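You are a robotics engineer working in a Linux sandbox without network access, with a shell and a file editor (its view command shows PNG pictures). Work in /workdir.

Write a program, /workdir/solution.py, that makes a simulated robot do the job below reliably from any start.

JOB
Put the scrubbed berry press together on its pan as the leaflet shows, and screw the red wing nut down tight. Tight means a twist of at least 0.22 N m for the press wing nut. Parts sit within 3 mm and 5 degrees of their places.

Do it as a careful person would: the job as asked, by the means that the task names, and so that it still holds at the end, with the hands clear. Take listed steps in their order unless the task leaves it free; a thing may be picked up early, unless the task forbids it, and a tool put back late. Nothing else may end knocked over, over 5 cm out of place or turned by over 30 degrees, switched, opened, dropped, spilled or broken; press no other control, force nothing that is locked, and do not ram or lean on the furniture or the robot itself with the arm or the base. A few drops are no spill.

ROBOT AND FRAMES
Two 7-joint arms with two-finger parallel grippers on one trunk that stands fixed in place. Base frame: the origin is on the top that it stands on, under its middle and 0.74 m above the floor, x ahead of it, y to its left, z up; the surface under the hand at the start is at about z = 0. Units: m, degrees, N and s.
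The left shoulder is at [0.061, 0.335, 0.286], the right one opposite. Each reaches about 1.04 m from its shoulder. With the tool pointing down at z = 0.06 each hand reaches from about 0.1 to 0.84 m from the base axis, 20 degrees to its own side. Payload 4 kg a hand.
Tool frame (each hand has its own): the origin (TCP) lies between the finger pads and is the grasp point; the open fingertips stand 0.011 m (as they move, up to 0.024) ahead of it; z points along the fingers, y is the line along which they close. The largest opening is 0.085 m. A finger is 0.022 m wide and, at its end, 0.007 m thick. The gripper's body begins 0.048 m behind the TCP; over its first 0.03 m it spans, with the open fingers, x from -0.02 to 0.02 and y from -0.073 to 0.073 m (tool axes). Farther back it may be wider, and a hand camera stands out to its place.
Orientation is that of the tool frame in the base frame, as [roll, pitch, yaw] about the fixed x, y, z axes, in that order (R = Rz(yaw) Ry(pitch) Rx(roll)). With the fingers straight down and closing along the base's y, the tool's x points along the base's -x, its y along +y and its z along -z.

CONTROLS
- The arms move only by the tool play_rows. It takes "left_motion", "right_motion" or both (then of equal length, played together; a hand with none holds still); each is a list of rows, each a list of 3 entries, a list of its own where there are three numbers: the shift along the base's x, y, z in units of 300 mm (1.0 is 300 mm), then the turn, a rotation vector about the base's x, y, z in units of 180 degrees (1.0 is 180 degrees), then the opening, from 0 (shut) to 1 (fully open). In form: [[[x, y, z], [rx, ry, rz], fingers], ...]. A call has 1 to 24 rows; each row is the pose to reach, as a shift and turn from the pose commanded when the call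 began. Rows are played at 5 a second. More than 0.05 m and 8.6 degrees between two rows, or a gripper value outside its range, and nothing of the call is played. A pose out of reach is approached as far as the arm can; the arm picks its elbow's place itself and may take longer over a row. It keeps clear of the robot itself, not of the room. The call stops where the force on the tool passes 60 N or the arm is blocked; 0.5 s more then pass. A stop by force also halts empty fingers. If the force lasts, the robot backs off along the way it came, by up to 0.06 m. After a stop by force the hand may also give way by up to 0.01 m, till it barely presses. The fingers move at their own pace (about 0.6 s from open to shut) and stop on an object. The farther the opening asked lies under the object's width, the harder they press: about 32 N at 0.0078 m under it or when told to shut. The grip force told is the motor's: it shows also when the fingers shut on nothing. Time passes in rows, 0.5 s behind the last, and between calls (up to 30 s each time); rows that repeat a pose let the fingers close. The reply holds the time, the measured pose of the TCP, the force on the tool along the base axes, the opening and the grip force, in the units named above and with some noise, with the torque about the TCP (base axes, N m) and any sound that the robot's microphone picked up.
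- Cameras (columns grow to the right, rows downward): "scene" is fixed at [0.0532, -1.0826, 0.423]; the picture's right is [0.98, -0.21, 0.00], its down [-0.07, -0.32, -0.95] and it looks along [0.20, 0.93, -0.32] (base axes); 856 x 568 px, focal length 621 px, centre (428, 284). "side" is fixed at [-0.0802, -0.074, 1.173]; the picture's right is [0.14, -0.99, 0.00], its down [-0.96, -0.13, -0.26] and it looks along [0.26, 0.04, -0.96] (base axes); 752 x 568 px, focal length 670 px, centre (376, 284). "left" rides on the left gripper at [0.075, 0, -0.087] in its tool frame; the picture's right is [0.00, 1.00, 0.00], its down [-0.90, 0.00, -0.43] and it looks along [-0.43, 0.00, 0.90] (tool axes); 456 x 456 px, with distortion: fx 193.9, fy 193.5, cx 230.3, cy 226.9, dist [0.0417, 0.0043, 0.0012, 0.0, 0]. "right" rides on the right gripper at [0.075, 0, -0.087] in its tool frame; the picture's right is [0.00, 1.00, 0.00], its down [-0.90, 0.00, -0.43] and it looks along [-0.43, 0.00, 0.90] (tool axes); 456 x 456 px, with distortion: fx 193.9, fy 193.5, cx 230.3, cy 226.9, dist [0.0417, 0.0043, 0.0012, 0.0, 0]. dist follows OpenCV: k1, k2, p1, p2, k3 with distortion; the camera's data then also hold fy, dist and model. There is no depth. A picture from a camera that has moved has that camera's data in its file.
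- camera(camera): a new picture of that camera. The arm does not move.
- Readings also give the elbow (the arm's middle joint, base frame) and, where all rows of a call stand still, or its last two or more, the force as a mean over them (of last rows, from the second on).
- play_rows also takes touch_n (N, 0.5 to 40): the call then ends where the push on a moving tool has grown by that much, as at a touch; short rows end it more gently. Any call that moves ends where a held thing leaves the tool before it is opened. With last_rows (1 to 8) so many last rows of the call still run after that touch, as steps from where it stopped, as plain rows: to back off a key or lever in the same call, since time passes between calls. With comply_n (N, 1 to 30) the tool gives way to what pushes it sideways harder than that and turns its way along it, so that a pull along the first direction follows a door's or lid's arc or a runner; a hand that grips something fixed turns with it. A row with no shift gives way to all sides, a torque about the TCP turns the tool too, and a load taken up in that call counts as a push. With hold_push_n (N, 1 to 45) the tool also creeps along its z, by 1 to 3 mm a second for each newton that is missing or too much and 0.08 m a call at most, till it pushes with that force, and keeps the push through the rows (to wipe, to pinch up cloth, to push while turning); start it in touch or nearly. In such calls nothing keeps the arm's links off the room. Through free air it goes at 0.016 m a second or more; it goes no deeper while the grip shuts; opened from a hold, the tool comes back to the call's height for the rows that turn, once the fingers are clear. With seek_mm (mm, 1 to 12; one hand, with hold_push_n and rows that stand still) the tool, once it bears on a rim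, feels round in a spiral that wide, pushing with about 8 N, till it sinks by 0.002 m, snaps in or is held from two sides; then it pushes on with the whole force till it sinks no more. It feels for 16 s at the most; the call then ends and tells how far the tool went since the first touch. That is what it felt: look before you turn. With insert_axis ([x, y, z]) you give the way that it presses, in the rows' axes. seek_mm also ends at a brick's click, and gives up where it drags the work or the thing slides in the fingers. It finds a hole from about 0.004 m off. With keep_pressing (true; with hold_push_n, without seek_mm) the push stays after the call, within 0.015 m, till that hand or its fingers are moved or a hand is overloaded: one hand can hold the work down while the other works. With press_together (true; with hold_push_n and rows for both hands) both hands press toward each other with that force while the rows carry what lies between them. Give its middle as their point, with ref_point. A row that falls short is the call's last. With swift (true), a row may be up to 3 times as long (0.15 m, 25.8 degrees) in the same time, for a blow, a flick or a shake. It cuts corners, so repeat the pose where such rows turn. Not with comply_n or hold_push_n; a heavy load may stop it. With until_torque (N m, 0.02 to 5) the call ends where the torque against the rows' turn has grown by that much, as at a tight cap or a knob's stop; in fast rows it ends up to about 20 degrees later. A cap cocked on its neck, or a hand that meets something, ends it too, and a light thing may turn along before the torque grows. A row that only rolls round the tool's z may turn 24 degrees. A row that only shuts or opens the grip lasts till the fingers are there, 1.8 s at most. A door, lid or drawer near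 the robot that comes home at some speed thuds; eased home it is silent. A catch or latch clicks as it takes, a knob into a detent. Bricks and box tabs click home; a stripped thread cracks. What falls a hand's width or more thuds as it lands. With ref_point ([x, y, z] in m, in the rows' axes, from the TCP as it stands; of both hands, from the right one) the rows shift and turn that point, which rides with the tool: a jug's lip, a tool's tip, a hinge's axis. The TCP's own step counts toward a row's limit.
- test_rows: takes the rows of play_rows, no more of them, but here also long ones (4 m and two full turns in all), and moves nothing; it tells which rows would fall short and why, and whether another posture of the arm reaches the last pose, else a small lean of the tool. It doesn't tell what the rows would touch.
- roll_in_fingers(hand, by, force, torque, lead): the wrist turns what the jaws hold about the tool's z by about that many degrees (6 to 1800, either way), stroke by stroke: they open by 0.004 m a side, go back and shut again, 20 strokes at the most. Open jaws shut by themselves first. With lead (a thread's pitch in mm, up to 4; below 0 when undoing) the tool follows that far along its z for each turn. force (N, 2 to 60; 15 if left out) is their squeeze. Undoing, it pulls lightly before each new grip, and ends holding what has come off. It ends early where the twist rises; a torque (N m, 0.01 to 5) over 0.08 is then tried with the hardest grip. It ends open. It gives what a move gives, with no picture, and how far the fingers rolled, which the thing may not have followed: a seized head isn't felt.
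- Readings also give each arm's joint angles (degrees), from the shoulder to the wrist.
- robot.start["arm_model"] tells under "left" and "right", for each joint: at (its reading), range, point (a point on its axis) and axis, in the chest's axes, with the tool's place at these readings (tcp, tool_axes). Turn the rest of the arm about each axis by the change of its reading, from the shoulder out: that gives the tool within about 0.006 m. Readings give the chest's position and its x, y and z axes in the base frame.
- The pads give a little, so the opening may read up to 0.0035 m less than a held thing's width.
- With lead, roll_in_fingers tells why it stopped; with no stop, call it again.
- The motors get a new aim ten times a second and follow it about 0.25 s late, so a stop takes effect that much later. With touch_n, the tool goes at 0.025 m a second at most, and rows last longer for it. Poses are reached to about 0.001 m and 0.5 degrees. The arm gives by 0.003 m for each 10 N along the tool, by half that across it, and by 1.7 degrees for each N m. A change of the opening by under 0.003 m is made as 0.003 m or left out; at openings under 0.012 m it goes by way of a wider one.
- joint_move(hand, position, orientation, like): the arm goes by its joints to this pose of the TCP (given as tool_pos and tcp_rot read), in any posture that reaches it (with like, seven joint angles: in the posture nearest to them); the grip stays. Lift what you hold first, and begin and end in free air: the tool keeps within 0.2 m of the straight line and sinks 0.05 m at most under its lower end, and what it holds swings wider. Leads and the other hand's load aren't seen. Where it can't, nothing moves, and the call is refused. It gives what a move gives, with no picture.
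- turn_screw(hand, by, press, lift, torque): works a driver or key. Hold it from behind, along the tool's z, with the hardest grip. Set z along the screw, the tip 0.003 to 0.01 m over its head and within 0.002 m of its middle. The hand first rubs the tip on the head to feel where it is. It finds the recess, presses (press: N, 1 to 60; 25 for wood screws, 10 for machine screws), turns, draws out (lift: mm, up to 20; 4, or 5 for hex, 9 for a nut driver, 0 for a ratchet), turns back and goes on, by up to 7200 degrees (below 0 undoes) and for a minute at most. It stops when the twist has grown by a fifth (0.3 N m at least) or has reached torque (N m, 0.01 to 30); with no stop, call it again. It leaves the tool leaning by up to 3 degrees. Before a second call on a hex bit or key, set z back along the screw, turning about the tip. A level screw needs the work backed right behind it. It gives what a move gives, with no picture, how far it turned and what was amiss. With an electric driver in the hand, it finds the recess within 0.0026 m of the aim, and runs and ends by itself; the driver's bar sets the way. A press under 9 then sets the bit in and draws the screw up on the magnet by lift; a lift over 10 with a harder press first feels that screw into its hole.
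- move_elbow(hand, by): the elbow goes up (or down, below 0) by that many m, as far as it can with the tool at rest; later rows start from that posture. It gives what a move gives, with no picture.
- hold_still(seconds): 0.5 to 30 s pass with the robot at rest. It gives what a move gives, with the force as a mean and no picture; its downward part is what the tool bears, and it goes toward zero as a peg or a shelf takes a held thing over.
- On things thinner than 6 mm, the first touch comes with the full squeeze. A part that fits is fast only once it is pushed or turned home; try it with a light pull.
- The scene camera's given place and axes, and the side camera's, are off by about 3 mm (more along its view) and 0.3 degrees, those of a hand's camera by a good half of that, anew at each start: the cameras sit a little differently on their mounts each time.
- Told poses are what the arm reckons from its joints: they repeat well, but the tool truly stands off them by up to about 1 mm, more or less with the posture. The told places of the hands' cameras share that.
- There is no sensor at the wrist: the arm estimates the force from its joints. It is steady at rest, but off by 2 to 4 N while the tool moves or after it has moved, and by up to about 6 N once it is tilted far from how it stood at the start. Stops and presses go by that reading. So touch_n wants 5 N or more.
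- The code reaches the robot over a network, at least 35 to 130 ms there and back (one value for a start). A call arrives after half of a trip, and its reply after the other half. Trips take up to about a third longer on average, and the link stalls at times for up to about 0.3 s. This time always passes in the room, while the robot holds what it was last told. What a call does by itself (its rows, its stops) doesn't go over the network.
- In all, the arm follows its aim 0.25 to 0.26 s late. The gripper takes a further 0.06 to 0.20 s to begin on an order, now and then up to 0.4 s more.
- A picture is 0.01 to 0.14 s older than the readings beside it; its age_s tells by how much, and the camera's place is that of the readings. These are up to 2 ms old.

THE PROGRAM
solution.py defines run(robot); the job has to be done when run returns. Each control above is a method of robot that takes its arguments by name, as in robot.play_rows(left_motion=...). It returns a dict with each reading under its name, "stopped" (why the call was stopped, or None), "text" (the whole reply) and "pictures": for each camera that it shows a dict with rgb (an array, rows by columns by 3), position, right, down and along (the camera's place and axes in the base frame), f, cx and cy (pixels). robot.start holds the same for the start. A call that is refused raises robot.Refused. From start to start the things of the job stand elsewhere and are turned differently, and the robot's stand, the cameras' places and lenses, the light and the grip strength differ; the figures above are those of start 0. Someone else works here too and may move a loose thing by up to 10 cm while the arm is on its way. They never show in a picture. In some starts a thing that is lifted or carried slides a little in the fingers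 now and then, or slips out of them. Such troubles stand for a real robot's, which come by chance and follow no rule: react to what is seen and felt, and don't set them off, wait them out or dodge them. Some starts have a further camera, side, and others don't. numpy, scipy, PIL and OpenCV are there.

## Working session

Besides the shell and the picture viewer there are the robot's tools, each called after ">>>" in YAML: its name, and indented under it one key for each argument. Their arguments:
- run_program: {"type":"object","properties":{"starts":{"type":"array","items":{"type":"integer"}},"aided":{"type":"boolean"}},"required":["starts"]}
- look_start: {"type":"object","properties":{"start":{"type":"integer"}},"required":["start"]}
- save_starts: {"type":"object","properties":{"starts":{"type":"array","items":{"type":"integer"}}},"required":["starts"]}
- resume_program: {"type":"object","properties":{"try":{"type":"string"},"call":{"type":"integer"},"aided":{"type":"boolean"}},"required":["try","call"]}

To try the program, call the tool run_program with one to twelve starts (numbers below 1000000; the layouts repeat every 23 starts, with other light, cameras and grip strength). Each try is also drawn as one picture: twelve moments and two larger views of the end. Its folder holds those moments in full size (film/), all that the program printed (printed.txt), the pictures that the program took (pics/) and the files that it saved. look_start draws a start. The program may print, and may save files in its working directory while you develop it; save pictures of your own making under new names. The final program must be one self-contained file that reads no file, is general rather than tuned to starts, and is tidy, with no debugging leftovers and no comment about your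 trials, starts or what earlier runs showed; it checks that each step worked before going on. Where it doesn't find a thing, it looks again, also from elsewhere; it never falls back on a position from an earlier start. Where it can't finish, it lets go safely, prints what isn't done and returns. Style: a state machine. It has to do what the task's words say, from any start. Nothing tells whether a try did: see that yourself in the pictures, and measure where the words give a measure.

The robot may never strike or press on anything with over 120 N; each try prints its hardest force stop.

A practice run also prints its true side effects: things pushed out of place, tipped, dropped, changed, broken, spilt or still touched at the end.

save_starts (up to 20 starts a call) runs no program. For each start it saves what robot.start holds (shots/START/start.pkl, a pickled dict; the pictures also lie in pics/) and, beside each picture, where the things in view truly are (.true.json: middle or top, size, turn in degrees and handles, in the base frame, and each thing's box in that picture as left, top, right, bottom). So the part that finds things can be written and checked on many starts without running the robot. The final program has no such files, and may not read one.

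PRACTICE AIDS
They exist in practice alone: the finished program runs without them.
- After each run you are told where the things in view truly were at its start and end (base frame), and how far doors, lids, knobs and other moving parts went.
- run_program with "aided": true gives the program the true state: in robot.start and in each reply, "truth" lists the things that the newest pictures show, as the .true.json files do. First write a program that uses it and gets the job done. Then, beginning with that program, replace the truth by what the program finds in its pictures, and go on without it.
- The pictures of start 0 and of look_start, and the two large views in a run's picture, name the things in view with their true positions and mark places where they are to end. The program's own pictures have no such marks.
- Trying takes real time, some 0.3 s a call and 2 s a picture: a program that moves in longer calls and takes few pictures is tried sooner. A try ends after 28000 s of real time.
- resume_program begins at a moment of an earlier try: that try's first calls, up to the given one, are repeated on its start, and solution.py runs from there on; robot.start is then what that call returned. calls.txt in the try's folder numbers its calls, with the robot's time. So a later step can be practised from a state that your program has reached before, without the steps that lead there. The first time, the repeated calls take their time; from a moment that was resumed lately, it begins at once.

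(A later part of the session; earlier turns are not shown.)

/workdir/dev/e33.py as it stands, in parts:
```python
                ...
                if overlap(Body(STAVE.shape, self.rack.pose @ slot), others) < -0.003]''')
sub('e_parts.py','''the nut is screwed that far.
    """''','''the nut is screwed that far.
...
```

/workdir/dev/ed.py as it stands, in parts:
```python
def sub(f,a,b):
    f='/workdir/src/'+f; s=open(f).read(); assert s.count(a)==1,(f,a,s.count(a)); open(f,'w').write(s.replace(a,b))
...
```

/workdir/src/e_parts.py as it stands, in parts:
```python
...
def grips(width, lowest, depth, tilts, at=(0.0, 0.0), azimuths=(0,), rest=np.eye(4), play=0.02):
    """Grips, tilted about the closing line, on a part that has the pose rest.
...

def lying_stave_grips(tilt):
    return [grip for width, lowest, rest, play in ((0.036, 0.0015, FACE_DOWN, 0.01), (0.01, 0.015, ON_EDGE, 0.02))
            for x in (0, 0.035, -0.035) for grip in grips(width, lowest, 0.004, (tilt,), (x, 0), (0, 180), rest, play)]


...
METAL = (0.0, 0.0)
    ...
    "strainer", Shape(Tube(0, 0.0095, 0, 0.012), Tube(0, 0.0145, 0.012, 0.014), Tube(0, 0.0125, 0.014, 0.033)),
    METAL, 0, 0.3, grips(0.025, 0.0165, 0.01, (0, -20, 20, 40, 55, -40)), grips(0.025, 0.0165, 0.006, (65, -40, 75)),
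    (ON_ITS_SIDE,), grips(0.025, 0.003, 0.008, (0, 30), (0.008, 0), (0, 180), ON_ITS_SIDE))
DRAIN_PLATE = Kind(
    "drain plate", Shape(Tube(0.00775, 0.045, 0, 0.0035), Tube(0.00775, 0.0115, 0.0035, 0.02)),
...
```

```bash
cd /workdir; sed -n 1,360p src/j_job.py
```

```text
# ---------------------------------------------------------------- the job

OPEN_HAND = hand_spheres(FULL_OPENING)
PARKED = np.radians([0, -30, 0, 55, 0, 55])
RELEASE_PLAY = 0.008
SEATED_WITHIN = 0.0035
PROBES = 0.001 * np.array([(0, 0, 0), (2, 0, 0), (-2, 0, 0), (0, 1.5, 0), (0, -1.5, 0), (4, 0, 0), (-4, 0, 0),
                           (6, 0, 0), (-6, 0, 0)])
SNUG_TORQUE = 0.2
TIGHT_TORQUE = 0.4
MOST_STROKES = 45
SETBACKS_PER_SEAT = 14
LOOK_HEIGHT = 0.135


@dataclass(eq=False)
class Part(Body):
    kind: Kind = None
    seat: Seat = None

    @property
    def leaning(self):
        return not self.upright and not laid_down(self.kind, self)

    def spheres(self, frame):
        """The part as spheres in a frame that has this pose in the part's own."""
        points = self.shape.points[::len(self.shape.points) // 90 + 1]
        return np.pad(apply(inverse(frame), points), ((0, 0), (0, 1)), constant_values=0.001)


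@dataclass(eq=False)
class Task:
    """One trip of a part to a seat.

    While the part is carried, hold is the tool's pose in the part's frame, and slid how far it has sunk in the grip.
    foot is where the part's origin is thought to be, and searched lists where it was looked for in vain.
    For the nut, strokes counts the turns of the wrist, and torque is what the last of them ran up against.
    """
    part: Part
    seat: Seat
    arm: Arm
    grip: Grip
    way: Way
    foot: np.ndarray
    hold: np.ndarray = None
    slid: float = 0.0
    searched: list = field(default_factory=list)
    setbacks: int = 0
    strokes: int = 0
    torque: float = 0.0

    @property
    def rise(self):
        """How far the hand is above the end of its way."""
        return self.arm.height - self.way.end[2, 3]

    @property
    def gripped(self):
        return abs(self.arm.opening - self.grip.width) < min(0.004, self.grip.width / 2)


class Job:
    """The state machine. Each state is a method that returns the next state, or raises a Setback."""

    def __init__(self, robot):
        self.readings = Readings(robot)
        self.arms = [Arm(self.readings, hand) for hand in ("left", "right")]
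        self.views = [arm.first_view for arm in self.arms]
        self.world = self.rack = self.task = self.active = None
        self.parts, self.pans, self.mishaps = [], {}, Counter()
        self.setbacks = 0

    def run(self):
        for view in self.views:
            learn_cast(view)
        state = self.locate_pan
        while state != self.finish and self.setbacks < SETBACKS_PER_SEAT:
            try:
                state = state()
            except Setback as setback:
                print(f"Setback in {state.__name__}: {setback}")
                self.setbacks += 1
                if self.task:
                    state = self.recover
        self.finish()

    @property
    def open_seats(self):
        return [seat for seat in SEATS if not any(part.seat is seat for part in self.parts)]

    # ------------------------------------------------------------ getting about

    def travel(self, arm, posture, carried=OPEN_HAND):
        if self.active not in (None, arm):
            self.park(self.active)
        self.active = arm
        for via in self.world.route(arm, posture, carried):
            arm.swing(via)

    def park(self, arm):
        self.travel(arm, np.append(PARKED, np.clip(arm.posture[6], -2, 2)))
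        self.world.resting[arm], self.active = arm.body(), None

    def retreat(self):
        """Takes the hand up into free air, as far as the arm goes: along its way if it is on that, else straight up."""
        arm, way, rise = self.active or self.task.arm, self.task.way, self.task.rise
        offset = arm.pose[:3, 3] - way.at(rise)[:3, 3]
        with suppress(OutOfReach):
            if length(offset) < 0.02:
                arm.aim = arm.pose
                arm.go(*[shift(*(offset + pose[:3, 3] - arm.pose[:3, 3])) @ arm.pose for pose in way.between(rise, 1)],
                       stride=0.015)
            arm.rise_to(HOVER - 0.001)

    def look_from(self, arms, eye, azimuths=range(0, 360, 30), tilts=(10, 25)):
        """A view from the point eye by the first of the arms that gets there, in a list; else an empty list."""
        for arm in arms:
            goals = np.array([aimed(azimuth, tilt) for azimuth in azimuths for tilt in tilts])
            goals[:, :3, 3] = eye - goals[:, :3, :3] @ arm.lens.mount[:3, 3]
            posture = self.world.best_posture(arm, goals, OPEN_HAND)
            if posture is not None:
                self.travel(arm, posture)
                if arm.opening < FULL_OPENING - 0.01:
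                    arm.set_opening(FULL_OPENING)
                return [arm.look()]
        return []

    def look_about(self, arms, point, radius, height):
        """Views from up to four sides of the point, from other ones after each setback."""
        eyes = [apply(turn("z", 35 * self.setbacks + azimuth), (radius, 0, height)) for azimuth in range(0, 360, 90)]
        return [view for eye in eyes for view in self.look_from(arms, point * [1, 1, 0] + eye, tilts=[10])]

    def look_over_side(self, arm):
        """Views of the arm's half of the bench, from other places after each setback."""
        centre = self.world.pan.pose[:3, 3] + apply(turn("z", 140 * self.setbacks), (0.04 * bool(self.setbacks), 0, 0))
        return [view for x, y in ((-0.15, 0.2), (0.1, 0.2), (0.13, 0.42), (-0.07, 0.45))
                for view in self.look_from([arm], centre + [x, arm.side * y, 0.42])]

    # ------------------------------------------------------------ planning

    def way_to_seat(self, arm, seat, grip, hold, start):
        turns = STRAINER.turns if seat.any_turn else seat.kind.turns
        ways = [Way(end) for end in self.world.pan.pose @ seat.pose @ turns @ hold]
        return self.world.best_way(arm, ways, [(hand_spheres(grip.width + RELEASE_PLAY), 0, ())], start)

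    def way_to_part(self, arm, part, grip, courses):
        """The best way for the open hand to the part, and back with it.

        The part may touch what it touches now, and a stave may slide along what it stands at or leans on.
        """
        ends = part.pose @ part.kind.turns @ grip.pose
        if part.pose[2, 2] > 0.6 and part.pose[2, 3] > 0.003:
            courses = STRAIGHT, SLANTED + [0.104, 0]
        free = self.world.gaps(part.spheres(inverse(part.pose))[:, None], arm, [part]) > 0.003
        height = ends[:, 2, 3].max()
        loads = [(hand_spheres(grip.width + grip.play), 0, ()), (OPEN_HAND, max(height + 0.059, LOOK_HEIGHT), ())]
        if not part.upright:
            loads.append((hand_spheres(grip.width), 0, [part]))
        ways = [Way(end, course, skew=True) for end in ends for course in courses]
        if free.any():
            slack = 0.007 if part.leaning or part in self.racked() else 0.001 * min(self.setbacks, 5)
            loads.append((part.spheres(grip.pose)[free] - [0, 0, 0, slack], height + 0.007, [part]))
        return self.world.best_way(arm, ways, loads, arm.posture)

    def picks(self, parts, grips, courses):
        """The ways to grip one of the parts, each as (cost, part, arm, grip, way)."""
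        found = []
        for part, (rank, grip), arm in itertools.product(parts, enumerate(grips), self.arms):
            way = self.way_to_part(arm, part, grip, courses)
            if way:
                habit = 0.2 * min(rank, 6) + 0.3 * (arm is not self.active) + 0.4 * self.mishaps[part, arm, grip]
                found.append((way.cost + habit, part, arm, grip, way))
        return found

    def free_spots(self, part):
        """The roomiest and nearest points of the bare bench, some on either side of the pan."""
        centre, spots = self.world.pan.pose[:3, 3], []
        points = grid((0.38, centre[1]), (0.2, 0.44), 0.04).reshape(-1, 3)
        room = np.min([body.distance(points + 0.03 * UP) for body in self.world.occluders(part)], 0) - part.shape.radius
        merits = np.minimum(room, 0.1) - 0.05 * length(points - part.middle) - 0.05 * length(points - centre)
        for best in np.argsort(-merits):
            if room[best] > 0.02 and all(length(points[best] - spot) > 0.1 for spot in spots):
                spots.append(points[best])
        sides = [spot[1] > centre[1] for spot in spots]
        return [spot for rank, spot in enumerate(spots) if rank < 4 or sides[:rank].count(sides[rank]) < 2]

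    def standing_room(self, part):
        """Seats to stand the part on for a while: for a stave the free slots of the rack."""
        to_pan = inverse(self.world.pan.pose)
        if part.kind is NUT and not part.upright:
            tipped = ON_ITS_WING if part.pose[2, 2] < -0.5 else ON_ITS_RIM
            return [Seat(NUT, to_pan @ shift(*spot) @ turn("z", angle) @ tipped, tipped[2, 3], short=0.002)
                    for spot in self.free_spots(part) for angle in range(0, 360, 45)]
        if part.kind is not STAVE:
            return [Seat(part.kind, to_pan @ shift(*spot), 0.0, True, 0.005) for spot in self.free_spots(part)]
        others = self.world.occluders(part, self.rack)
        return [Seat(STAVE, to_pan @ self.rack.pose @ slot, slot[2, 3] + SLOT_DEPTH, slot=slot) for slot in SLOTS
                if overlap(Body(STAVE.shape, self.rack.pose @ slot), others) < -0.003]

    def lying_room(self, part):
        """Seats to lay a toppled part on, from which an arm can pick it up with a grip that also stands it up."""
        if part.upright:
            return []

        def reaches(arm, grip, seat):
            return self.way_to_seat(arm, seat, grip, grip.pose, arm.posture)

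        kind, to_pan, stands = part.kind, inverse(self.world.pan.pose), self.standing_room(part)
        able = [(arm, grip) for arm in self.arms for grip in kind.spare_grips + kind.grips
                if any(reaches(arm, grip, seat) for seat in stands)]
        seats = [Seat(kind, to_pan @ shift(*spot) @ turn("z", angle) @ lying, lying[2, 3], short=0.01)
                 for spot in self.free_spots(part) for angle in range(0, 360, 60) for lying in kind.lying]
        return [seat for seat in seats if any(reaches(arm, grip, seat) for arm, grip in able)]

    def best_task(self, picks, seats):
        """The best of the picks that also leads to one of the seats that there are for its part, or None."""
        best_cost, best, seats = np.inf, None, cache(seats)
        for cost, part, arm, grip, way in sorted(picks, key=first):
            for seat in seats(part) if cost + 0.4 < best_cost else ():
                onward = self.way_to_seat(arm, seat, grip, grip.pose, way.top)
                if onward and cost + onward.cost < best_cost:
                    best_cost, best = cost + onward.cost, Task(part, seat, arm, grip, way, part.pose[:3, 3])
        return best

    def task_for(self, parts, seat):
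        """A trip of one of the parts to the seat, or else to where it can be gripped anew; or None."""
        kind, courses = seat.kind, (STRAIGHT, SLANTED, FLAT)
        task = self.best_task(self.picks(parts, kind.grips, courses[:2]), lambda part: [seat])
        if task:
            return task
        picks = self.picks(parts, kind.spare_grips + kind.grips, courses)
        return (self.best_task(picks, self.standing_room)
                or self.best_task(picks + self.picks(parts, kind.lying_grips, courses), self.lying_room))

    def clearing_task(self, wanted, seat):
        """A trip that takes away a neighbour which keeps the hands from the wanted part, or None."""
        world, things = self.world, self.world.things
        neighbours = sorted((part for part in self.parts if not part.seat and part.kind not in (seat.kind, STAVE)),
                            key=lambda part: length(part.middle - wanted.middle))
        for count, neighbour in enumerate(neighbours[:4], 1):
            world.things = [thing for thing in things if thing not in neighbours[:count]]
            freed = self.task_for([wanted], seat)
            world.things = things
            if freed:
                picks = self.picks([neighbour], neighbour.kind.grips + neighbour.kind.spare_grips, (STRAIGHT, SLANTED))
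                return self.best_task(picks, lambda part: [
                    spot for spot in self.standing_room(part)
                    if length((world.pan.pose @ spot.pose)[:3, 3] - wanted.middle) > 0.22])
        return None

    # ------------------------------------------------------------ looking

    def racked(self):
        """For each slot of the rack the stave that stands in it, or None."""
        staves = [part for part in self.parts
                  if part.kind is STAVE and part.pose[2, 2] > 0.98 and part in self.world.things]
        return [next((stave for stave in staves if length(stave.pose[:3, 3] - slot[:3, 3]) < 0.005), None)
                for slot in self.rack.pose @ SLOTS]

    def sight_rack(self, views, within=0.0, held=()):
        """Corrects the rack's place by the views, and with it the staves in it. It may have been pushed by within."""
        racked = self.racked()
        others = [*self.world.occluders(self.rack, *racked), *held]
        rack = Body(rack_shape([stave and inverse(self.rack.pose) @ stave.pose for stave in racked]), self.rack.pose)
        rack = relocated(rack, views, others, turning=1)
        if within:
            rack = pushed(rack, views, others, within)
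        moved, self.rack.pose = rack.pose @ inverse(self.rack.pose), rack.pose
        for stave in filter(None, racked):
            stave.pose = moved @ stave.pose
        for stave, slot in zip(racked, self.rack.pose @ SLOTS):
            if stave:
                stave.pose = leaned(stave, slot, views, self.world.occluders(stave))

    def sight(self, part, views):
        """Corrects the part's place by the views; tells whether the last of them shows it there.

        A stave has little outline against the others, so it is placed by the rack that it stands in.
        """
        others, sure = self.world.occluders(part), part.kind.sure
        if part.kind is STRAINER and not part.upright:
            wall, _ = sieve_wall(views[:1], part.middle, others)
            return wall is not None and length((wall - apply(part.pose, SIEVE_MIDDLE))[:2]) < 0.008
        if part in self.racked():
            self.sight_rack(views)
            found, sure = part, sure / 2
        elif part.leaning:
            found = refined(part, views, (0.001,) * 3 + (1,) * 3, others)
        else:
            found = relocated(part, views, others, turning=3 * bool(part.kind.period or not part.upright))
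        seen = support(found, views[-1:], others)[0] > sure
        if seen:
            part.pose = found.pose
        return seen

    def sight_pushed(self, views):
        """Corrects the places of standing parts that the views show a short way off: a falling part may push them."""
        for part in self.parts:
            near, others = nearest_views(part.middle, views), self.world.occluders(part)
            loose = part in self.world.things and not part.seat and part.upright and part.kind not in (STAVE, STRAINER)
            if loose and len(near) > 1 and support(part, near, others)[0] < part.kind.sure - 0.1:
                found = relocated(part, near, others, turning=3 * bool(part.kind.period), within=0.03)
                if support(found, near, others)[0] > part.kind.sure + 0.1:
                    part.pose = found.pose

    def pan_in(self, views, *held):
        """The pan as these views show it, which share their errors with all else that is measured in them."""
        spread = 0.0005, 0.0005, 0.0003, 0, 0, 0.1
        return refined(self.pans[self.active], views, spread, (*self.world.things, *held), reaches=(2.5, 2))

    def measure(self):
        """Takes the held part's place in the hand from a picture; gives its seat's pose as that picture shows it.

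        A part that was picked up toppled may also sit turned between the pads.
        """
        task = self.task
        view = task.arm.look()
        held = Body(task.part.shape, view.tool @ inverse(task.hold))
        drop = slide(held, view, task.slid)
        held.pose, task.slid = shift(z=-drop) @ held.pose, task.slid + drop
        if task.part.pose[2, 2] < 0.98:
            held = swung(held, view)
        if task.part.kind is HOOP:
            held = sagged(held, view, apply(view.tool, (0, 0, fingertip(task.grip.width) - 0.005)))
        task.hold = inverse(held.pose) @ view.tool
        if task.seat.slot is None:
            return self.pan_in([view], held).pose @ task.seat.pose
        self.sight_rack([view], 0.02, [held])
        return self.rack.pose @ task.seat.slot

    def is_seated(self, part, seat, views):
        """Whether the part has the seat's pose, with a margin for what a picture can't tell."""
        others = self.world.occluders(part)
        if part.kind is HOOP and likeliest(HOOP, [part, *cocked(part, views, others)], views, others) is not part:
            return False
        if part.kind is STAVE and support(Body(STAVE_ENDS, part.pose), views, others)[0] < 0.18:
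            return False
        errors = difference(part.pose @ part.kind.turns, self.pan_in(views).pose @ seat.pose)
        turned = length(errors[:, 3:5] if seat.any_turn or not part.kind.period else errors[:, 3:]).min()
        return length(errors[0, :3]) < 0.0022 and turned < 4

    # ------------------------------------------------------------ the states that find things

    def locate_pan(self):
        """Finds the pan, from where the hands are or else from higher up."""
        if self.setbacks:
            for arm in self.arms:
                roll = 60 * np.sign(arm.posture[6])
                arm.go(shift(z=min(0.05, 0.5 - arm.height)) @ arm.aim @ turn("z", roll))
                self.views.append(arm.look())
        pan = find_pan(self.views)
        if not pan:
            raise Setback("the pan was not found")
        self.world, self.views, self.setbacks = World(self.arms, pan), [], 0
        return self.survey

    def survey(self):
        """Measures the pan with each hand's camera, and takes pictures of the whole bench."""
```

```bash
cd /workdir; sed -n 360,700p src/j_job.py
```

```text
        """Measures the pan with each hand's camera, and takes pictures of the whole bench."""
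        world, pan_views = self.world, []
        centre = world.pan.pose[:3, 3]
        self.park(self.arms[1])
        for arm in self.arms:
            outward, near = heading(centre - arm.kinematics.shoulder) + 13 * self.setbacks * (-1) ** self.setbacks, []
            for swing, tilt, height in ((-110, 0, 0.33), (-40, 15, 0.4), (40, 0, 0.33), (110, 15, 0.4)):
                azimuth = outward + swing * arm.side
                eye = centre + apply(turn("z", azimuth), (0 if tilt else 0.06, 0, height))
                near += self.look_from([arm], eye, azimuth + np.array([-10, 0, 10]), [tilt])
            if len(near) < 3:
                raise Setback("the pan could not be seen from enough sides")
            self.pans[arm] = calibrate(arm.lens, world.pan, near)
            pan_views += near
            self.views += near + self.look_over_side(arm)
        turned = turn_to_outlet(self.pans[arm], pan_views)
        if turned is None:
            raise Setback("the pan's outlet was not found")
        self.pans = {arm: Body(PAN, pan.pose @ turned) for arm, pan in self.pans.items()}
        world.pan, self.setbacks = self.pans[arm], 0
        return self.take_stock

    def take_stock(self):
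        """Finds the leaflet, the rack and the loose parts in the pictures, after a setback in more of them."""
        world = self.world
        for arm in self.arms[::-1] if self.setbacks else ():
            self.views += self.look_over_side(arm)
        world.things, parts = [], []
        leaflet = find_leaflet(self.views, world.pan)
        if leaflet:
            world.furniture[-1] = leaflet
        elif self.setbacks < 2:
            raise Setback("the leaflet was not found")
        for kind in (FULL_RACK, PRESS_PLATE, NUT, COLLAR, SPACER, HOOP, DRAIN_PLATE, STRAINER):
            count = max(1, sum(seat.kind is kind for seat in SEATS))
            found = candidates(kind, self.views, *world.bench, world.occluders(), count)
            if len(found) < count:
                raise Setback(f"the {kind.name} was not found")
            if kind is FULL_RACK:
                self.rack = Body(RACK, found[0].pose)
                parts += [Part(STAVE.shape, self.rack.pose @ slot, STAVE) for slot in SLOTS]
            else:
                parts += [Part(kind.shape, body.pose, kind) for body in found]
            world.things = [self.rack] + parts
        self.parts, self.views, self.setbacks = parts, [], 0
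        return self.choose

    def other_place(self, arms, views):
        """Where to look for the lost part next: in turns where the whole bench looks most like it, and where it was."""
        task = self.task
        task.searched.append(task.foot)
        if len(task.searched) % 3 == 0:
            return task.searched[0]
        views = views + [view for arm in arms for view in self.look_over_side(arm)]
        query = task.part.kind, views, *self.world.bench, self.world.occluders()
        places = [body.middle for body in candidates(*query, 1)]
        places += [cell for _, cell in itertools.islice(patches(*query, lying=task.part.kind is STRAINER), 6)]
        return next((place for place in places if length(place - task.searched).min() > 0.03), task.part.pose[:3, 3])

    def fallen_strainer(self, arms, views):
        """The strainer if a near look shows it on its side where the views have something like it, else None."""
        others = self.world.occluders()
        _, spot = next(patches(STRAINER, views, self.task.foot, 0.16, others, lying=True), (0, self.task.foot))
        near = self.look_about(arms, spot, 0.03, 0.18)
        return lying_strainer(near, spot, others) if near else None

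    def search(self):
        """Looks for a part that may not be where it was thought to be: first nearby, then all over the bench."""
        task, part, kind, world = self.task, self.task.part, self.task.part.kind, self.world
        if part in world.things:
            world.things.remove(part)
        arms, others = sorted(self.arms, key=lambda arm: arm is not task.arm), world.occluders()
        views = self.look_about(arms, task.foot, 0.1, 0.35)
        self.sight_pushed(views)
        if len(views) > 1 and kind is STAVE:
            self.sight_rack(views, 0.1)
        in_slots, found = [], [body for rest in (np.eye(4), *kind.fallen)
                               for body in candidates(kind, views, task.foot, 0.16, others, 1, rest)]
        if len(views) > 1:
            found.append(relocated(Body(part.shape, part.pose), views, others, 3 * bool(kind.period), 0.006))
        if kind is HOOP:
            home = Body(part.shape, world.pan.pose @ task.seat.pose)
            found += [home, *cocked(home, views, others)]
        if len(views) > 1 and kind is STAVE:
            empty = [slot for stave, slot in zip(self.racked(), self.rack.pose @ SLOTS) if not stave]
            found += toppled(kind, views, task.foot, others)
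            found += [body for slot in empty if length((slot[:3, 3] - task.foot)[:2]) < 0.03
                      for body in wedged(slot, views, others)]
            in_slots = [refined(Body(part.shape, slot @ lean), views, (0.0005, 0.0005, 0, 0.5, 0.5, 0.5), others, (2,))
                        for slot in empty for lean in LEANS]
        fallen = kind is STRAINER and self.fallen_strainer(arms, views)
        body = fallen or likeliest(kind, found, views, others, in_slots)
        if len(views) > 1 and kind not in (STAVE, STRAINER):
            body = likeliest(kind, perched(kind, views, task.foot, others), views, others, [body] if body else [])
        if not body:
            task.foot = self.other_place(arms, views)
            raise Setback(f"the {kind.name} was not found")
        part.pose = body.pose
        world.things.append(part)
        if kind is STAVE:
            self.sight_rack(views)
        if task.seat in SEATS[:-1] and self.is_seated(part, task.seat, views):
            part.seat, self.setbacks = task.seat, 0
        return self.choose

    # ------------------------------------------------------------ the states that move a part

    def choose(self):
        """Plans the trip that fills the next seat, or else one that prepares for it.

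        A part that leans goes first, since it may lean on the others.
        """
        if not self.open_seats:
            return self.finish
        seat = self.open_seats[0]
        loose = [part for part in self.parts if part.kind is seat.kind and not part.seat]
        leaning = [part for part in loose if part.leaning and part not in self.racked()]
        task = self.task_for(leaning, seat) or self.task_for(loose, seat) or self.clearing_task(loose[0], seat)
        if not task:
            part, arm = loose[self.setbacks % len(loose)], self.active or self.arms[0]
            self.task = Task(part, seat, arm, seat.kind.grips[0], Way(arm.pose), part.pose[:3, 3])
            raise Setback(f"no grip on the {seat.kind.name}")
        self.task = task
        if task.seat is not seat:
            self.setbacks += 1
            self.mishaps[task.part, task.arm, task.grip] += 1
        return self.approach

    def approach(self):
        """Brings the open fingers about the part, looking at it on the way."""
        part, arm, way = self.task.part, self.task.arm, self.task.way
        self.travel(arm, way.top)
        hold, rise, views = inverse(part.pose) @ way.end, max(0.06, LOOK_HEIGHT - way.end[2, 3]), []
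        arm.grip = FULL_OPENING
        arm.go(*way.between(1, rise), pause=1)
        for lower in (0.045, 0.0, 0.0):
            views.append(arm.look())
            if not self.sight(part, views):
                raise Setback(f"the {part.kind.name} is not where it was")
            if part.kind is HOOP and len(views) == 1:
                part.pose = turned_to_lugs(part, views, self.world.occluders(part))
            if length(difference(part.pose @ hold, way.end)[3:]) > 20:
                self.retreat()
                self.setbacks += 1
                return self.choose
            way.end, arm.grip = part.pose @ hold, self.task.grip.width + self.task.grip.play
            if rise > lower and arm.feel(way.at(rise), *way.between(rise, lower)):
                raise Setback(f"the hand met something on its way to the {part.kind.name}")
            rise = lower
        if length(way.end[:3, 3] - arm.pose[:3, 3]) > 0.001:
            arm.aim = arm.pose
            arm.go(way.end, pause=1)
        return self.grasp

    def grasp(self):
        """Grips the part and lifts it. The pads square it up, save for shifts along them and a turn between them."""
        task, arm = self.task, self.task.arm
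        arm.set_opening(0)
        if not task.gripped:
            raise Setback(f"the {task.part.kind.name} is not between the fingers")
        error = difference(inverse(task.way.end) @ arm.pose, np.eye(4)) * [1, 0, 1, 0, 1, 0]
        task.hold = inverse(task.part.pose) @ task.way.end @ nudged(np.eye(4), error)
        self.world.things.remove(task.part)
        arm.go(*task.way.between(0, 0.04), stride=0.01)
        arm.go(*task.way.between(0.04, 1))
        return self.carry

    def carry(self):
        """Brings the held part to just over its guide and lines it up."""
        task, arm, seat = self.task, self.task.arm, self.task.seat
        way = self.way_to_seat(arm, seat, task.grip, task.hold, arm.posture)
        if not way:
            raise Setback(f"no way to the seat of the {seat.kind.name}")
        task.way = way
        self.travel(arm, way.top, np.vstack([hand_spheres(task.grip.width), task.part.spheres(task.hold)]))
        turned = heading((inverse(self.world.pan.pose @ seat.pose) @ way.end @ inverse(task.hold))[:2, 0])
        entry = seat.entry - seat.pose[2, 3]
        arm.go(way.at(entry + 0.04), pause=1)
        for rise in (entry + 0.018, entry + 0.008):
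            way.end = self.measure() @ turn("z", turned) @ task.hold
            arm.settle(way.at(rise), inverse(task.hold)[:3, 3])
        return self.insert

    def insert(self):
        """Lowers the part until it rests on its seat. Where it catches on a rim, it is tried a little to the side."""
        task, arm, way = self.task, self.task.arm, self.task.way
        place, entry = way.end @ inverse(task.hold), task.seat.entry - task.seat.pose[2, 3]
        for probe in apply(turn("z", heading(way.end[:2, 1]) + 90), PROBES):
            if probe.any():
                way.end = shift(*probe) @ place @ task.hold
                arm.rise_to(way.end[2, 3] + entry + 0.005)
                arm.settle(way.at(entry + 0.005), inverse(task.hold)[:3, 3])
            arm.sink_to(way.end[2, 3] + entry - 0.006, stride=0.0015)
            if task.rise < entry - 0.004:
                arm.sink_to(way.end[2, 3] - task.slid - 0.004)
            if task.rise > task.seat.short + SEATED_WITHIN:
                self.measure()
                way.end = shift(*probe) @ place @ task.hold
            if task.rise <= task.seat.short + SEATED_WITHIN:
                task.part.pose, task.hold = way.end @ inverse(task.hold), None
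                task.foot = task.part.pose[:3, 3]
                self.world.things.append(task.part)
                return self.screw if task.seat is SEATS[-1] else self.release
        raise Setback(f"the {task.part.kind.name} did not go home")

    def release(self):
        task, arm = self.task, self.task.arm
        arm.set_opening(task.grip.width + RELEASE_PLAY)
        arm.go(Way(arm.aim, skew=True).at(0.04), stride=0.01)
        arm.grip = min(task.grip.width + 0.03, FULL_OPENING)
        arm.go(shift(z=0.03) @ arm.aim, pause=1)
        return self.check

    def check(self):
        """Makes sure from a picture that the part has stayed where it was put."""
        task = self.task
        views = [task.arm.look()]
        seen = self.sight(task.part, views)
        task.arm.go(task.way.at(1))
        if task.seat not in SEATS:
            return self.choose if seen and not task.part.leaning else self.search
        if not seen or not self.is_seated(task.part, task.seat, views):
            raise Setback(f"the {task.part.kind.name} is not seen in its place")
        task.part.seat, self.setbacks = task.seat, 0
        return self.choose

    # ------------------------------------------------------------ the states that screw the nut down

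    def screw(self):
        """Turns the nut by its hub for as far as the wrist can roll, or till it runs snug."""
        task, arm = self.task, self.task.arm
        task.strokes, task.torque = task.strokes + 1, 0.0
        if task.strokes > MOST_STROKES:
            raise Setback("the wing nut does not go down")
        stroke = max(arm.wrist_turn + 140, 0)
        if arm.twist(task.part.pose, -stroke, 4, hold_push_n=4, until_torque=SNUG_TORQUE):
            task.torque = SNUG_TORQUE
        return self.inspect_nut

    def tighten(self):
        """The hub would slip between the pads, so the fingers stay just clear of it and drive the wings."""
        task, arm = self.task, self.task.arm
        task.torque = 0.0
        if arm.twist(task.part.pose, -70, 1, until_torque=TIGHT_TORQUE + 0.05) and abs(arm.torque[2]) > TIGHT_TORQUE:
            task.torque = abs(arm.torque[2])
        return self.inspect_nut

    def inspect_nut(self):
        """Lifts the hand off the nut and looks how that stands. A torque counts only once the nut is down."""
        task, arm, nut = self.task, self.task.arm, self.task.part
        arm.set_opening(task.grip.width + task.grip.play)
        arm.rise_to(task.way.end[2, 3] + 0.042)
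        views, others, bottom = [arm.look()], self.world.occluders(nut), task.seat.pose[2, 3]
        poses = [shift(*nut.pose[:2, 3], bottom + 0.006) @ turn("z", angle) for angle in range(0, NUT.period, 5)]
        found = best_placement(nut.shape, poses, (0, 0.008), 0.002, views, others, turn("x", 90)[:3, :3])
        found = refined(found, views, (0, 0, 0.003, 0, 0, 3), others)
        if support(found, views, others)[0] < NUT.sure:
            arm.twist(nut.pose, -30 * np.sign(arm.wrist_turn), 7)
            raise Setback("the wing nut is not seen on the spindle")
        nut.pose = found.pose
        if nut.pose[2, 3] > bottom + SEATED_WITHIN:
            task.torque = 0.0
        if task.torque < TIGHT_TORQUE:
            return self.regrip
        nut.seat = task.seat
        arm.rise_to(HOVER)
        return self.choose

    def regrip(self):
        """Rolls the wrist back and brings the fingers about the nut's hub again."""
        task, arm, nut = self.task, self.task.arm, self.task.part
        back = 70 - arm.wrist_turn
        back += wrapped(heading(nut.pose[:2, 0]) - heading(arm.pose[:2, 0]) - back, NUT.period)
        arm.twist(nut.pose, back, 7)
        goal = min(nut.pose @ NUT.turns @ NUT.grips[0].pose, key=lambda pose: length(difference(pose, arm.pose)[3:]))
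        if arm.feel(shift(z=0.025) @ goal, goal):
            raise Setback("the hand met something on its way to the wing nut")
        arm.set_opening(task.grip.width + 0.004 if task.torque else 0)
        return self.tighten if task.torque else self.screw

    # ------------------------------------------------------------ the states for trouble, and the last ones

    def holds_part(self):
        return bool(self.task) and self.task.hold is not None and self.task.gripped

    def recover(self):
        """Takes the hand up into free air, and goes on from what it still holds."""
        task, arm = self.task, self.task.arm
        if task.strokes:
            return self.inspect_nut
        task.setbacks += 1
        self.mishaps[task.part, arm, task.grip] += 1
        if self.holds_part():
            self.retreat()
            return self.put_aside if task.setbacks > 1 else self.carry
        if task.hold is not None:
            task.foot = (arm.pose @ inverse(task.hold))[:3, 3]
            task.part.pose, task.hold = task.way.end @ inverse(task.hold), None
        if arm.grip == 0:
            arm.set_opening(task.grip.width + RELEASE_PLAY)
        self.retreat()
        return self.choose if task.part.seat else self.search

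    def put_aside(self):
        """Sends the held part to a free place instead of its seat."""
        task = self.task
        for seats in (self.standing_room(task.part), self.lying_room(task.part)):
            ways = [(self.way_to_seat(task.arm, seat, task.grip, task.hold, task.arm.posture), seat)
                    for seat in seats if not np.allclose(seat.pose, task.seat.pose)]
            ways = [(way.cost, seat) for way, seat in ways if way]
            if ways:
                task.seat = min(ways, key=first)[1]
                break
        return self.carry

    def finish(self):
        """Sets down what the hand may still hold, clears the hand away and tells how things stand."""
        with suppress(Setback):
            if self.holds_part():
                self.retreat()
                self.put_aside()
                self.carry()
        with suppress(Setback):
            if self.holds_part():
                self.task.arm.sink_to(0.02)
            if self.active:
                self.active.set_opening(self.active.opening + RELEASE_PLAY)
                self.active.rise_to(HOVER)
                self.park(self.active)
        left = Counter(seat.kind.name for seat in self.open_seats)
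        if left:
            print("Not done. Not in place: " + ", ".join(f"{count} x {name}" for name, count in left.items()) + ".")
        else:
            print(f"The press is put together. Its wing nut is down and took {self.task.torque:.2f} N m.")


def run(robot):
    Job(robot).run()
```

```bash
cd /workdir; cp -r src dev/src_033; cd dev; cat > e40.py <<'EOF'
from ed import *
sub('e_parts.py','''    METAL, 0, 0.3, grips(0.025, 0.0165, 0.01, (0, -20, 20, 40, 55, -40)), grips(0.025, 0.0165, 0.006, (65, -40, 75)),
''','''    METAL, 0, 0.3, grips(0.025, 0.0165, 0.01, (0, -20, 20, 40, 55, -40)),
    grips(0.025, 0.0165, 0.006, (65, -40, 75)) + [low_strainer_grip(tilt) for tilt in (40, 30, 55, 20, -40, -20)],
''')
sub('e_parts.py','''def lying_stave_grips(tilt):''','''def low_strainer_grip(tilt):
    """A grip low down and with the edge of the pads, which keeps the fingers out from under the pan."""
    return grips(0.027, 0.002, 0.005, (tilt,), (-0.006 * np.sign(tilt) * np.cos(np.radians(tilt)), 0), play=0.014)[0]


def lying_stave_grips(tilt):''')
EOF
python3 e40.py; cd ..; ./build.sh dev; cd dev; cat plan_all.py | head -40; cat ../src/g_arm.py ../src/h_world.py
```

```text
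2302 solution.py
"""dry planning over the layouts"""
from fake import *
import io,contextlib
def setup(s):
    st=pickle.load(open(f'/workdir/shots/{s}/start.pkl','rb')); f=Fake(st)
    j=Job(f); views=[a.first_view for a in j.arms]
    for v in views: learn_cast(v)
    j.world=w=World(j.arms,find_pan(views)); lf=find_leaflet(views,w.pan)
    w.furniture[-1:]=[lf] if lf else []
    tr=json.load(open(f'/workdir/shots/{s}/pics/000_left.true.json'))['things']
    j.parts=[Part(KIND[t['name']].shape,true_body(t).pose,KIND[t['name']]) for t in tr]
    S=[p for p in j.parts if p.kind is STAVE]; p=S[0].pose.copy(); p[:3,3]=np.mean([b.pose[:3,3] for b in S],0)*[1,1,0]; j.rack=Body(RACK,p)
    w.things+=j.parts+[j.rack]
    with contextlib.redirect_stdout(io.StringIO()): j.park(j.arms[1]); j.park(j.arms[0])
    return j
def step(j):
    w=j.world; seat=j.open_seats[0]; t0=time.time()
    with contextlib.redirect_stdout(io.StringIO()):
        try:
            j.choose(); t=j.task; part,arm=t.part,t.arm; j.travel(arm,t.way.top); hold=inverse(part.pose)@t.way.end
            w.things.remove(part); back=j.way_to_seat(arm,t.seat,t.grip,hold,arm.posture); j.travel(arm,back.top,np.vstack([hand_spheres(t.grip.width),part.spheres(hold)])); w.things.append(part)
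            k=part.kind; tilt=round(angle_between(part.pose[:3,2],UP))
            part.pose=back.end@inverse(hold)
            if t.seat is seat: part.seat=seat
            if k is NUT and part.leaning: part.pose=shift(*part.pose[:2,3])@turn('z',heading(part.pose[:2,0]))
            return f'{k.name[:3]}{"/%d"%tilt if tilt else ""}:{t.way.cost:.1f}{arm.hand[0]}{(k.grips+k.spare_grips+k.lying_grips).index(t.grip)}{"" if not t.way.course.any() else "f" if t.way.course is FLAT else "s"}{"" if t.seat is seat else "[ASIDE]" if part.upright else "[LAY]"}{"(%ds)"%(time.time()-t0) if time.time()-t0>8 else ""} '
        except Setback as e:
            part=next(p for p in j.parts if p.kind is seat.kind and not p.seat); part.seat=seat; part.pose=w.pan.pose@seat.pose
            return f'[{e}] '
def fill(j,n):
    for seat in SEATS[:n]:
        p=next((p for p in j.parts if p.kind is seat.kind and not p.seat),None) or Part(seat.kind.shape,None,seat.kind)
        if p not in j.parts: j.parts.append(p); j.world.things.append(p)
        p.seat=seat; p.pose=j.world.pan.pose@seat.pose
if __name__=='__main__':
  for s in map(int,sys.argv[1:]):
    j=setup(s); line=f'{s} '; t0=time.time()
    for n in range(24):
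        if j.open_seats[0].kind is NUT: break
        line+=step(j)


# ---------------------------------------------------------------- driving the arms

TOUCH = 7.0


class Setback(Exception):
    """A step that did not work as planned."""


class OutOfReach(Setback):
    """A move that the arm could not follow to its end."""


class Readings:
    """The robot, and the newest of each of its readings."""

    def __init__(self, robot):
        self.robot, self.values = robot, dict(robot.start)

    def call(self, control, **arguments):
        try:
            reply = getattr(self.robot, control)(**arguments)
        except self.robot.Refused as refusal:
            raise Setback(f"{control} was refused: {refusal}") from None
        self.values.update(reply)
        return reply


class Arm:
    ROWS_PER_CALL = 24

    def __init__(self, readings, hand):
        self.readings, self.hand = readings, hand
        self.side = 1 if hand == "left" else -1
        self.kinematics = Kinematics(readings.robot.start, hand)
        self.aim, self.grip = self.pose, min(self.opening, FULL_OPENING)
        picture = readings.robot.start["pictures"].get(hand) or self._picture()
        self.lens = Lens(inverse(self.pose) @ camera_pose(picture))
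        self.first_view = View(picture, self.lens, self.pose, self.grip)
        foot = self.kinematics.points[0, :2]
        self.base = Body(Shape(Tube(0, 0.047, 0, 0.2, foot), Tube(0, 0.058, 0.2, 0.33, foot)), np.eye(4))

    def _reading(self, name):
        return np.array(self.readings.values[f"{self.hand}_{name}"], float)

    @property
    def pose(self):
        pose = shift(*self._reading("tool_pos"))
        pose[:3, :3] = Rotation.from_euler("xyz", self._reading("tcp_rot"), degrees=True).as_matrix()
        return pose

    @property
    def height(self):
        return self._reading("tool_pos")[2]

    @property
    def posture(self):
        return np.radians(self._reading("joint angles"))

    @property
    def wrist_turn(self):
        """How far the last joint is turned counterclockwise, as seen from above."""
        return np.degrees(self.posture[6]) * np.sign(self.kinematics.chain(self.posture[None])[2][0, 6, 2])

    @property
    def opening(self):
        return float(self._reading("gripper_width"))

    @property
    def force(self):
        return self._reading("wrist_force")

    @property
    def torque(self):
        return self._reading("ft_torque")

    def body(self):
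        """The whole arm, as it stands now, as an obstacle."""
        (tool,), (points,), _ = self.kinematics.chain(self.posture[None])
        palm = apply(tool, (0, 0, -0.11))
        return Body(Shape(Rod(points[1], points[3], 0.065), Rod(points[3], points[5], 0.06), Rod(points[5], palm, 0.06),
                          Ball(palm, 0.11), Ball(apply(tool, (0, 0, -0.03)), 0.08)), np.eye(4))

    def _picture(self):
        return self.readings.call("camera", camera=self.hand)["pictures"][self.hand]

    def look(self):
        return View(self._picture(), self.lens, self.pose, min(self.opening, FULL_OPENING))

    def _rows(self, poses):
        changes = difference(np.array(poses), self.aim) / [0.3, 0.3, 0.3, 180, 180, 180]
        return [[change[:3].tolist(), change[3:].tolist(), self.grip / FULL_OPENING] for change in changes]

    def _calls(self, goals, stride, sweep, pause):
        """The poses on the way through the goals, in lots that one call can play."""
        poses, start = [], self.aim
        for goal in goals:
            change = difference(goal, start)
            count = int(np.ceil(max(length(change[:3]) / stride, length(change[3:]) / sweep, 1e-6)))
            poses += [nudged(start, change * step / count) for step in range(1, count + 1)]
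            start = goal
        poses += poses[-1:] * pause
        size = min(self.ROWS_PER_CALL, int(170 / sweep))
        return [poses[begin:begin + size] for begin in range(0, len(poses), size)]

    def move(self, *goals, stride=0.04, sweep=7.0, pause=0, **options):
        """Moves along straight lines through the goals; tells why it stopped early, else None."""
        for poses in self._calls(goals, stride, sweep, pause):
            reply = self.readings.call("play_rows", **{f"{self.hand}_motion": self._rows(poses)}, **options)
            short = next((f"{name}: {text}" for name, text in reply.items() if "out of reach" in name), None)
            if reply["stopped"] or short:
                self.aim = self.pose
                return reply["stopped"] or short
            self.aim = poses[-1]
        return None

    def go(self, *goals, **options):
        """A move through free air, which has to arrive."""
        why = self.move(*goals, **options)
        if why:
            raise (OutOfReach if "out of reach" in why else Setback)(why)
        if length(difference(self.aim, self.pose)[:3]) > 0.002:
            self.aim = self.pose

    def feel(self, *goals, stride=0.005):
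        """A slow move that ends at a touch; tells whether there was one."""
        why = self.move(*goals, stride=stride, touch_n=TOUCH)
        if why and "as much as was asked" not in why:
            raise Setback(why)
        return bool(why)

    def settle(self, goal, point):
        """Comes down onto the goal, as judged at a point of the tool frame.

        Friction makes the joints stop short in a way that repeats, so each correction also comes from above.
        """
        for _ in range(3):
            self.aim, above = self.pose, shift(z=0.006) @ goal
            self.go(above, above, goal, stride=0.012, pause=1)
            if length(apply(goal, point) - apply(self.pose, point)) < 0.0005:
                break

    def rise_to(self, height, stride=0.015):
        if self.height < height:
            self.aim = self.pose
            self.go(shift(z=height - self.height) @ self.aim, stride=stride)

    def sink_to(self, height, stride=0.005):
        """Feels its way straight down. A touch is tried once more, as the force estimate may have been wrong."""
        for _ in range(4):
            before = self.height
            if before < height + 0.001 or not self.feel(shift(z=height - before) @ self.aim, stride=stride):
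                return
            if before - self.height < 0.002:
                return
            stride = min(stride, 0.002)

    def twist(self, axis, degrees, sweep, **options):
        """Rolls the tool about the z axis of the pose axis; tells whether the torque stopped it."""
        self.aim = self.pose
        goals = [axis @ turn("z", angle) @ inverse(axis) @ self.aim for angle in np.linspace(0, degrees, 4)[1:]]
        why = self.move(*goals, sweep=sweep, **options)
        self.aim = self.pose
        if why and "the torque grew" not in why:
            raise Setback(why)
        return bool(why)

    def set_opening(self, opening, pause=2):
        self.grip = float(np.clip(opening, 0, FULL_OPENING))
        self.move(self.aim, pause=pause)

    def swing(self, posture):
        """Goes to the posture on a straight line of the joints, in pieces short enough to be taken directly."""
        start = self.posture
        pieces = int(np.ceil((np.abs(posture - start) / np.radians([50, 40, 50, 50, 80, 60, 150])).max() + 1e-9))
        for like in np.linspace(start, posture, pieces + 1)[1:]:
            goal = self.kinematics.pose(like)
            try:
                why = self.readings.call(
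                    "joint_move", hand=self.hand, position=goal[:3, 3].tolist(), like=np.degrees(like).tolist(),
                    orientation=Rotation.from_matrix(goal[:3, :3]).as_euler("xyz", degrees=True).tolist())["stopped"]
            except Setback:
                why = self.move(*self.kinematics.chain(np.linspace(self.posture, like, 7)[1:])[0])
            arrived = not why and length(difference(goal, self.pose)[:3]) < 0.003
            self.aim = goal if arrived else self.pose
            joints = self.kinematics.chain(np.array([self.posture, like]))[1]
            if why or length(joints[1] - joints[0]).max() > 0.1:
                raise Setback(why or "the arm took another posture")


# ---------------------------------------------------------------- planning

HOVER = 0.31
STEEPEST_TILT = 77
RISES = np.array([0, 0.005, 0.008, 0.012, 0.025, 0.04, 0.06, 0.085, 0.115, 0.15, 0.2, 1.0])
# The courses of ways: at each corner the rise, and how far the tool has drawn back toward the wrist.
STRAIGHT = np.array([(0.0, 0.0)])
SLANTED = np.array([(0.006, 0.0), (0.04, 0.04), (0.25, 0.09)])
FLAT = np.array([(0.002, 0.0), (0.012, 0.06), (0.25, 0.1)])


def tightness(room):
    """From 0 with ample room to 1 with none left; infinite where room lacks."""
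    return np.where(room > 0, np.exp(-np.abs(room)), np.inf)


def travel_cost(posture, postures):
    return 0.06 * np.abs(postures - posture) @ [1, 1, 1, 1, 1, 1, 0.5]


@dataclass(eq=False)
class Way:
    """A path between a tool pose and the free air above it, where the arm has the posture top.

    A skew way begins along the faces of the pads, however they lean.
    """
    end: np.ndarray
    course: np.ndarray = field(default_factory=lambda: STRAIGHT)
    skew: bool = False
    cost: float = 0.0
    top: np.ndarray = None

    def at(self, rise):
        rise, closing = min(rise, HOVER - self.end[2, 3]), self.end[:3, 1]
        back = unit(np.cross(closing, UP))
        back *= -np.sign(back @ (self.end[:3, 2] + 0.1 * self.end[:3, 0]))
        aside = -self.skew * closing[2] * closing * [1, 1, 0] / max(1 - closing[2] ** 2, 0.1)
        return shift(*(rise * UP + np.interp(rise, *self.course.T) * back + min(rise, 0.04) * aside)) @ self.end

    def between(self, start, stop):
        """The poses to go through from one rise to another."""
        corners = [rise for rise in {*self.course[:2, 0], 0.04} if min(start, stop) < rise < max(start, stop)]
        return [self.at(rise) for rise in sorted(corners, reverse=stop < start) + [stop]]


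class World:
    """What stands on the bench, as far as it is known. The bench and its pan stand in a corner of the room.

    The last piece of furniture is the leaflet: until that is found, all the room that it could take up.
    """

    CORNER = np.array([0.46, 0.615])
    BERTH = 0.012

    def __init__(self, arms, pan):
        self.pan = pan
        unknown = Body(Shape(Block((0.25, 0.9, 0.27), shift(0.34, 0.1, 0.135))), shift(*pan.pose[:3, 3]))
        self.furniture = [Body(TRUNK, np.eye(4)), *[arm.base for arm in arms], unknown]
        self.resting = {arm: arm.body() for arm in arms}
        self.things = []

    @property
    def bench(self):
        """The middle of the bench and half its sides."""
        return self.pan.pose[:3, 3] + [0.04, 0, 0], (0.4, 0.6)

    def occluders(self, *but):
        return [body for body in (self.pan, *self.furniture, *self.things) if body not in but]

    def gaps(self, spheres, arm, ignore=()):
        """How much room each set of spheres has. What is no part of the job gets a wider berth."""
        centres, radii = spheres[..., :3], spheres[..., 3]
        nearest = (self.pan.pose[:2, 3] + self.CORNER - centres[..., :2]).min(axis=-1) - self.BERTH
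        wide = self.furniture + [body for other, body in self.resting.items() if other is not arm]
        for body in (*wide, self.pan, *self.things):
            if body not in ignore:
                distance = body.distance(centres, radii + 0.06) - (self.BERTH if body in wide else 0.0005)
                nearest = np.minimum(nearest, distance)
        over_bench = (centres[..., 2] - 1.3 * radii).min(axis=-1) + 0.002
        return np.minimum((nearest - radii).min(axis=-1), np.where(over_bench > 0, np.inf, over_bench))

    def hand_room(self, arm, tools, carried, ignore=()):
        """The room about what rides with the tool, 1 being a fair amount."""
        spheres = np.broadcast_to(carried, tools.shape[:-2] + carried.shape).copy()
        spheres[..., :3] = carried[:, :3] @ np.swapaxes(tools[..., :3, :3], -1, -2) + tools[..., None, :3, 3]
        return self.gaps(spheres, arm, ignore) / 0.008

    def link_room(self, arm, postures):
        """The room about the arm's links, 1 being a fair amount."""
        hand, links = arm.kinematics.spheres(postures, hand_spheres(FULL_OPENING)[::3])
        upper_arm = links[:, None, :7]
        own = length(hand[:, :, None, :3] - upper_arm[..., :3]) - hand[:, :, None, 3] - upper_arm[..., 3] + 0.01
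        return np.minimum(self.gaps(links[:, 3:], arm, [arm.base]), own.min(axis=(1, 2))) / 0.025

    def posture_risk(self, arm, postures):
        straight_wrist = np.exp(-np.abs(postures[:, 5]) / 0.25)
        return (tightness(self.link_room(arm, postures)) + tightness((arm.kinematics.leeway(postures) - 3) / 10)
                + straight_wrist)

    def best_posture(self, arm, goals, carried):
        """The safest near posture that holds one of the goals, or None."""
        postures, which = arm.kinematics.solutions(goals)
        if not len(postures):
            return None
        costs = (tightness(self.hand_room(arm, goals, carried))[which] + self.posture_risk(arm, postures)
                 + travel_cost(arm.posture, postures))
        return postures[costs.argmin()] if np.isfinite(costs.min()) else None

    def best_way(self, arm, ways, loads, start):
        """The best of the ways for an arm that comes from the posture start, or None.

        Each load is a set of spheres that ride with the tool from some height up, and the bodies that it may touch.
        """
        ways = [way for way in ways if angle_between(way.end[:3, 2], -UP) < STEEPEST_TILT]
        if not ways:
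            return None
        paths = np.array([[way.at(rise) for rise in RISES] for way in ways])
        rooms = [np.where(paths[..., 2, 3] < lowest, np.inf, self.hand_room(arm, paths, spheres, ignore))
                 for spheres, lowest, ignore in loads]
        costs = tightness(np.min(rooms, axis=(0, 2))) + [0.3 * way.course.any() for way in ways]
        free = np.flatnonzero(np.isfinite(costs))
        if not len(free):
            return None
        postures, which = arm.kinematics.solutions(paths[free, 0])
        if not len(postures):
            return None
        which, risks = free[which], self.posture_risk(arm, postures)
        for goals in paths[which][:, [5, 7, 9, 10, 11]].swapaxes(0, 1):
            before, postures = postures, arm.kinematics.follow(postures, goals, 3)
            smooth = arm.kinematics.reaches(postures, goals) & (np.abs(postures - before).max(axis=1) < 0.7)
            risks = np.maximum(risks, np.where(smooth, self.posture_risk(arm, postures), np.inf))
        costs = costs[which] + risks + travel_cost(start, postures)
        best = costs.argmin()
        return replace(ways[which[best]], cost=costs[best], top=postures[best]) if np.isfinite(costs[best]) else None

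    def route(self, arm, goal, carried):
        """Postures to swing through, the goal last. Near its ends the route may be as tight as they are."""
        kinematics, ends = arm.kinematics, np.array([arm.posture, goal])

        def rooms(postures):
            tools = kinematics.chain(postures)[0]
            return np.minimum(self.hand_room(arm, tools, carried), self.link_room(arm, postures)), tools[:, 2, 3]

        end_rooms, end_heights = rooms(ends)
        usual = np.clip(end_rooms.min() - 0.1, 0.2, 0.9)

        def toward(a, b):
            """The posture b if the line from a to it is clear, else a point short of the first obstacle."""
            postures = np.linspace(a, b, int(np.abs(b - a).max() / 0.07) + 3)
            room, heights = rooms(postures)
            near_ends = (end_rooms - 0.3 + np.abs(postures[:, None] - ends).max(axis=2)).min(axis=1)
            blocked = (room < np.minimum(usual, near_ends)) | (heights < end_heights.min() - 0.03)
            return postures[int(0.7 * blocked.argmax())] if blocked.any() else b

        def shortened(path):
            farthest = next((i for i in range(len(path) - 1, 1, -1) if toward(path[0], path[i]) is path[i]), 1)
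            return [path[farthest]] + (shortened(path[farthest:]) if farthest < len(path) - 1 else [])

        if toward(ends[0], goal) is goal:
            return [goal]
        random = np.random.default_rng(0)
        trees = [[[ends[0]]], [[goal]]]
        for attempt in range(1000):
            near, far = trees[attempt % 2], trees[1 - attempt % 2]
            spread = np.radians([30, 20, 30, 20, 30, 25, 40]) * min(0.4 + attempt / 150, 2.5)
            via = np.clip(ends[0] + random.random(7) * (goal - ends[0]) + spread * random.normal(size=7),
                          kinematics.low + 0.1, kinematics.high - 0.1)
            branch = min(near, key=lambda path: length(path[-1] - via))
            via = toward(branch[-1], via)
            if length(via - branch[-1]) > 0.1:
                near.append(branch + [via])
                other = min(far, key=lambda path: length(path[-1] - via))
                if toward(via, other[-1]) is other[-1]:
                    path = branch + [via] + other[::-1]
                    return shortened(path[::-1] if attempt % 2 else path)
        raise Setback("no way leads there")
```

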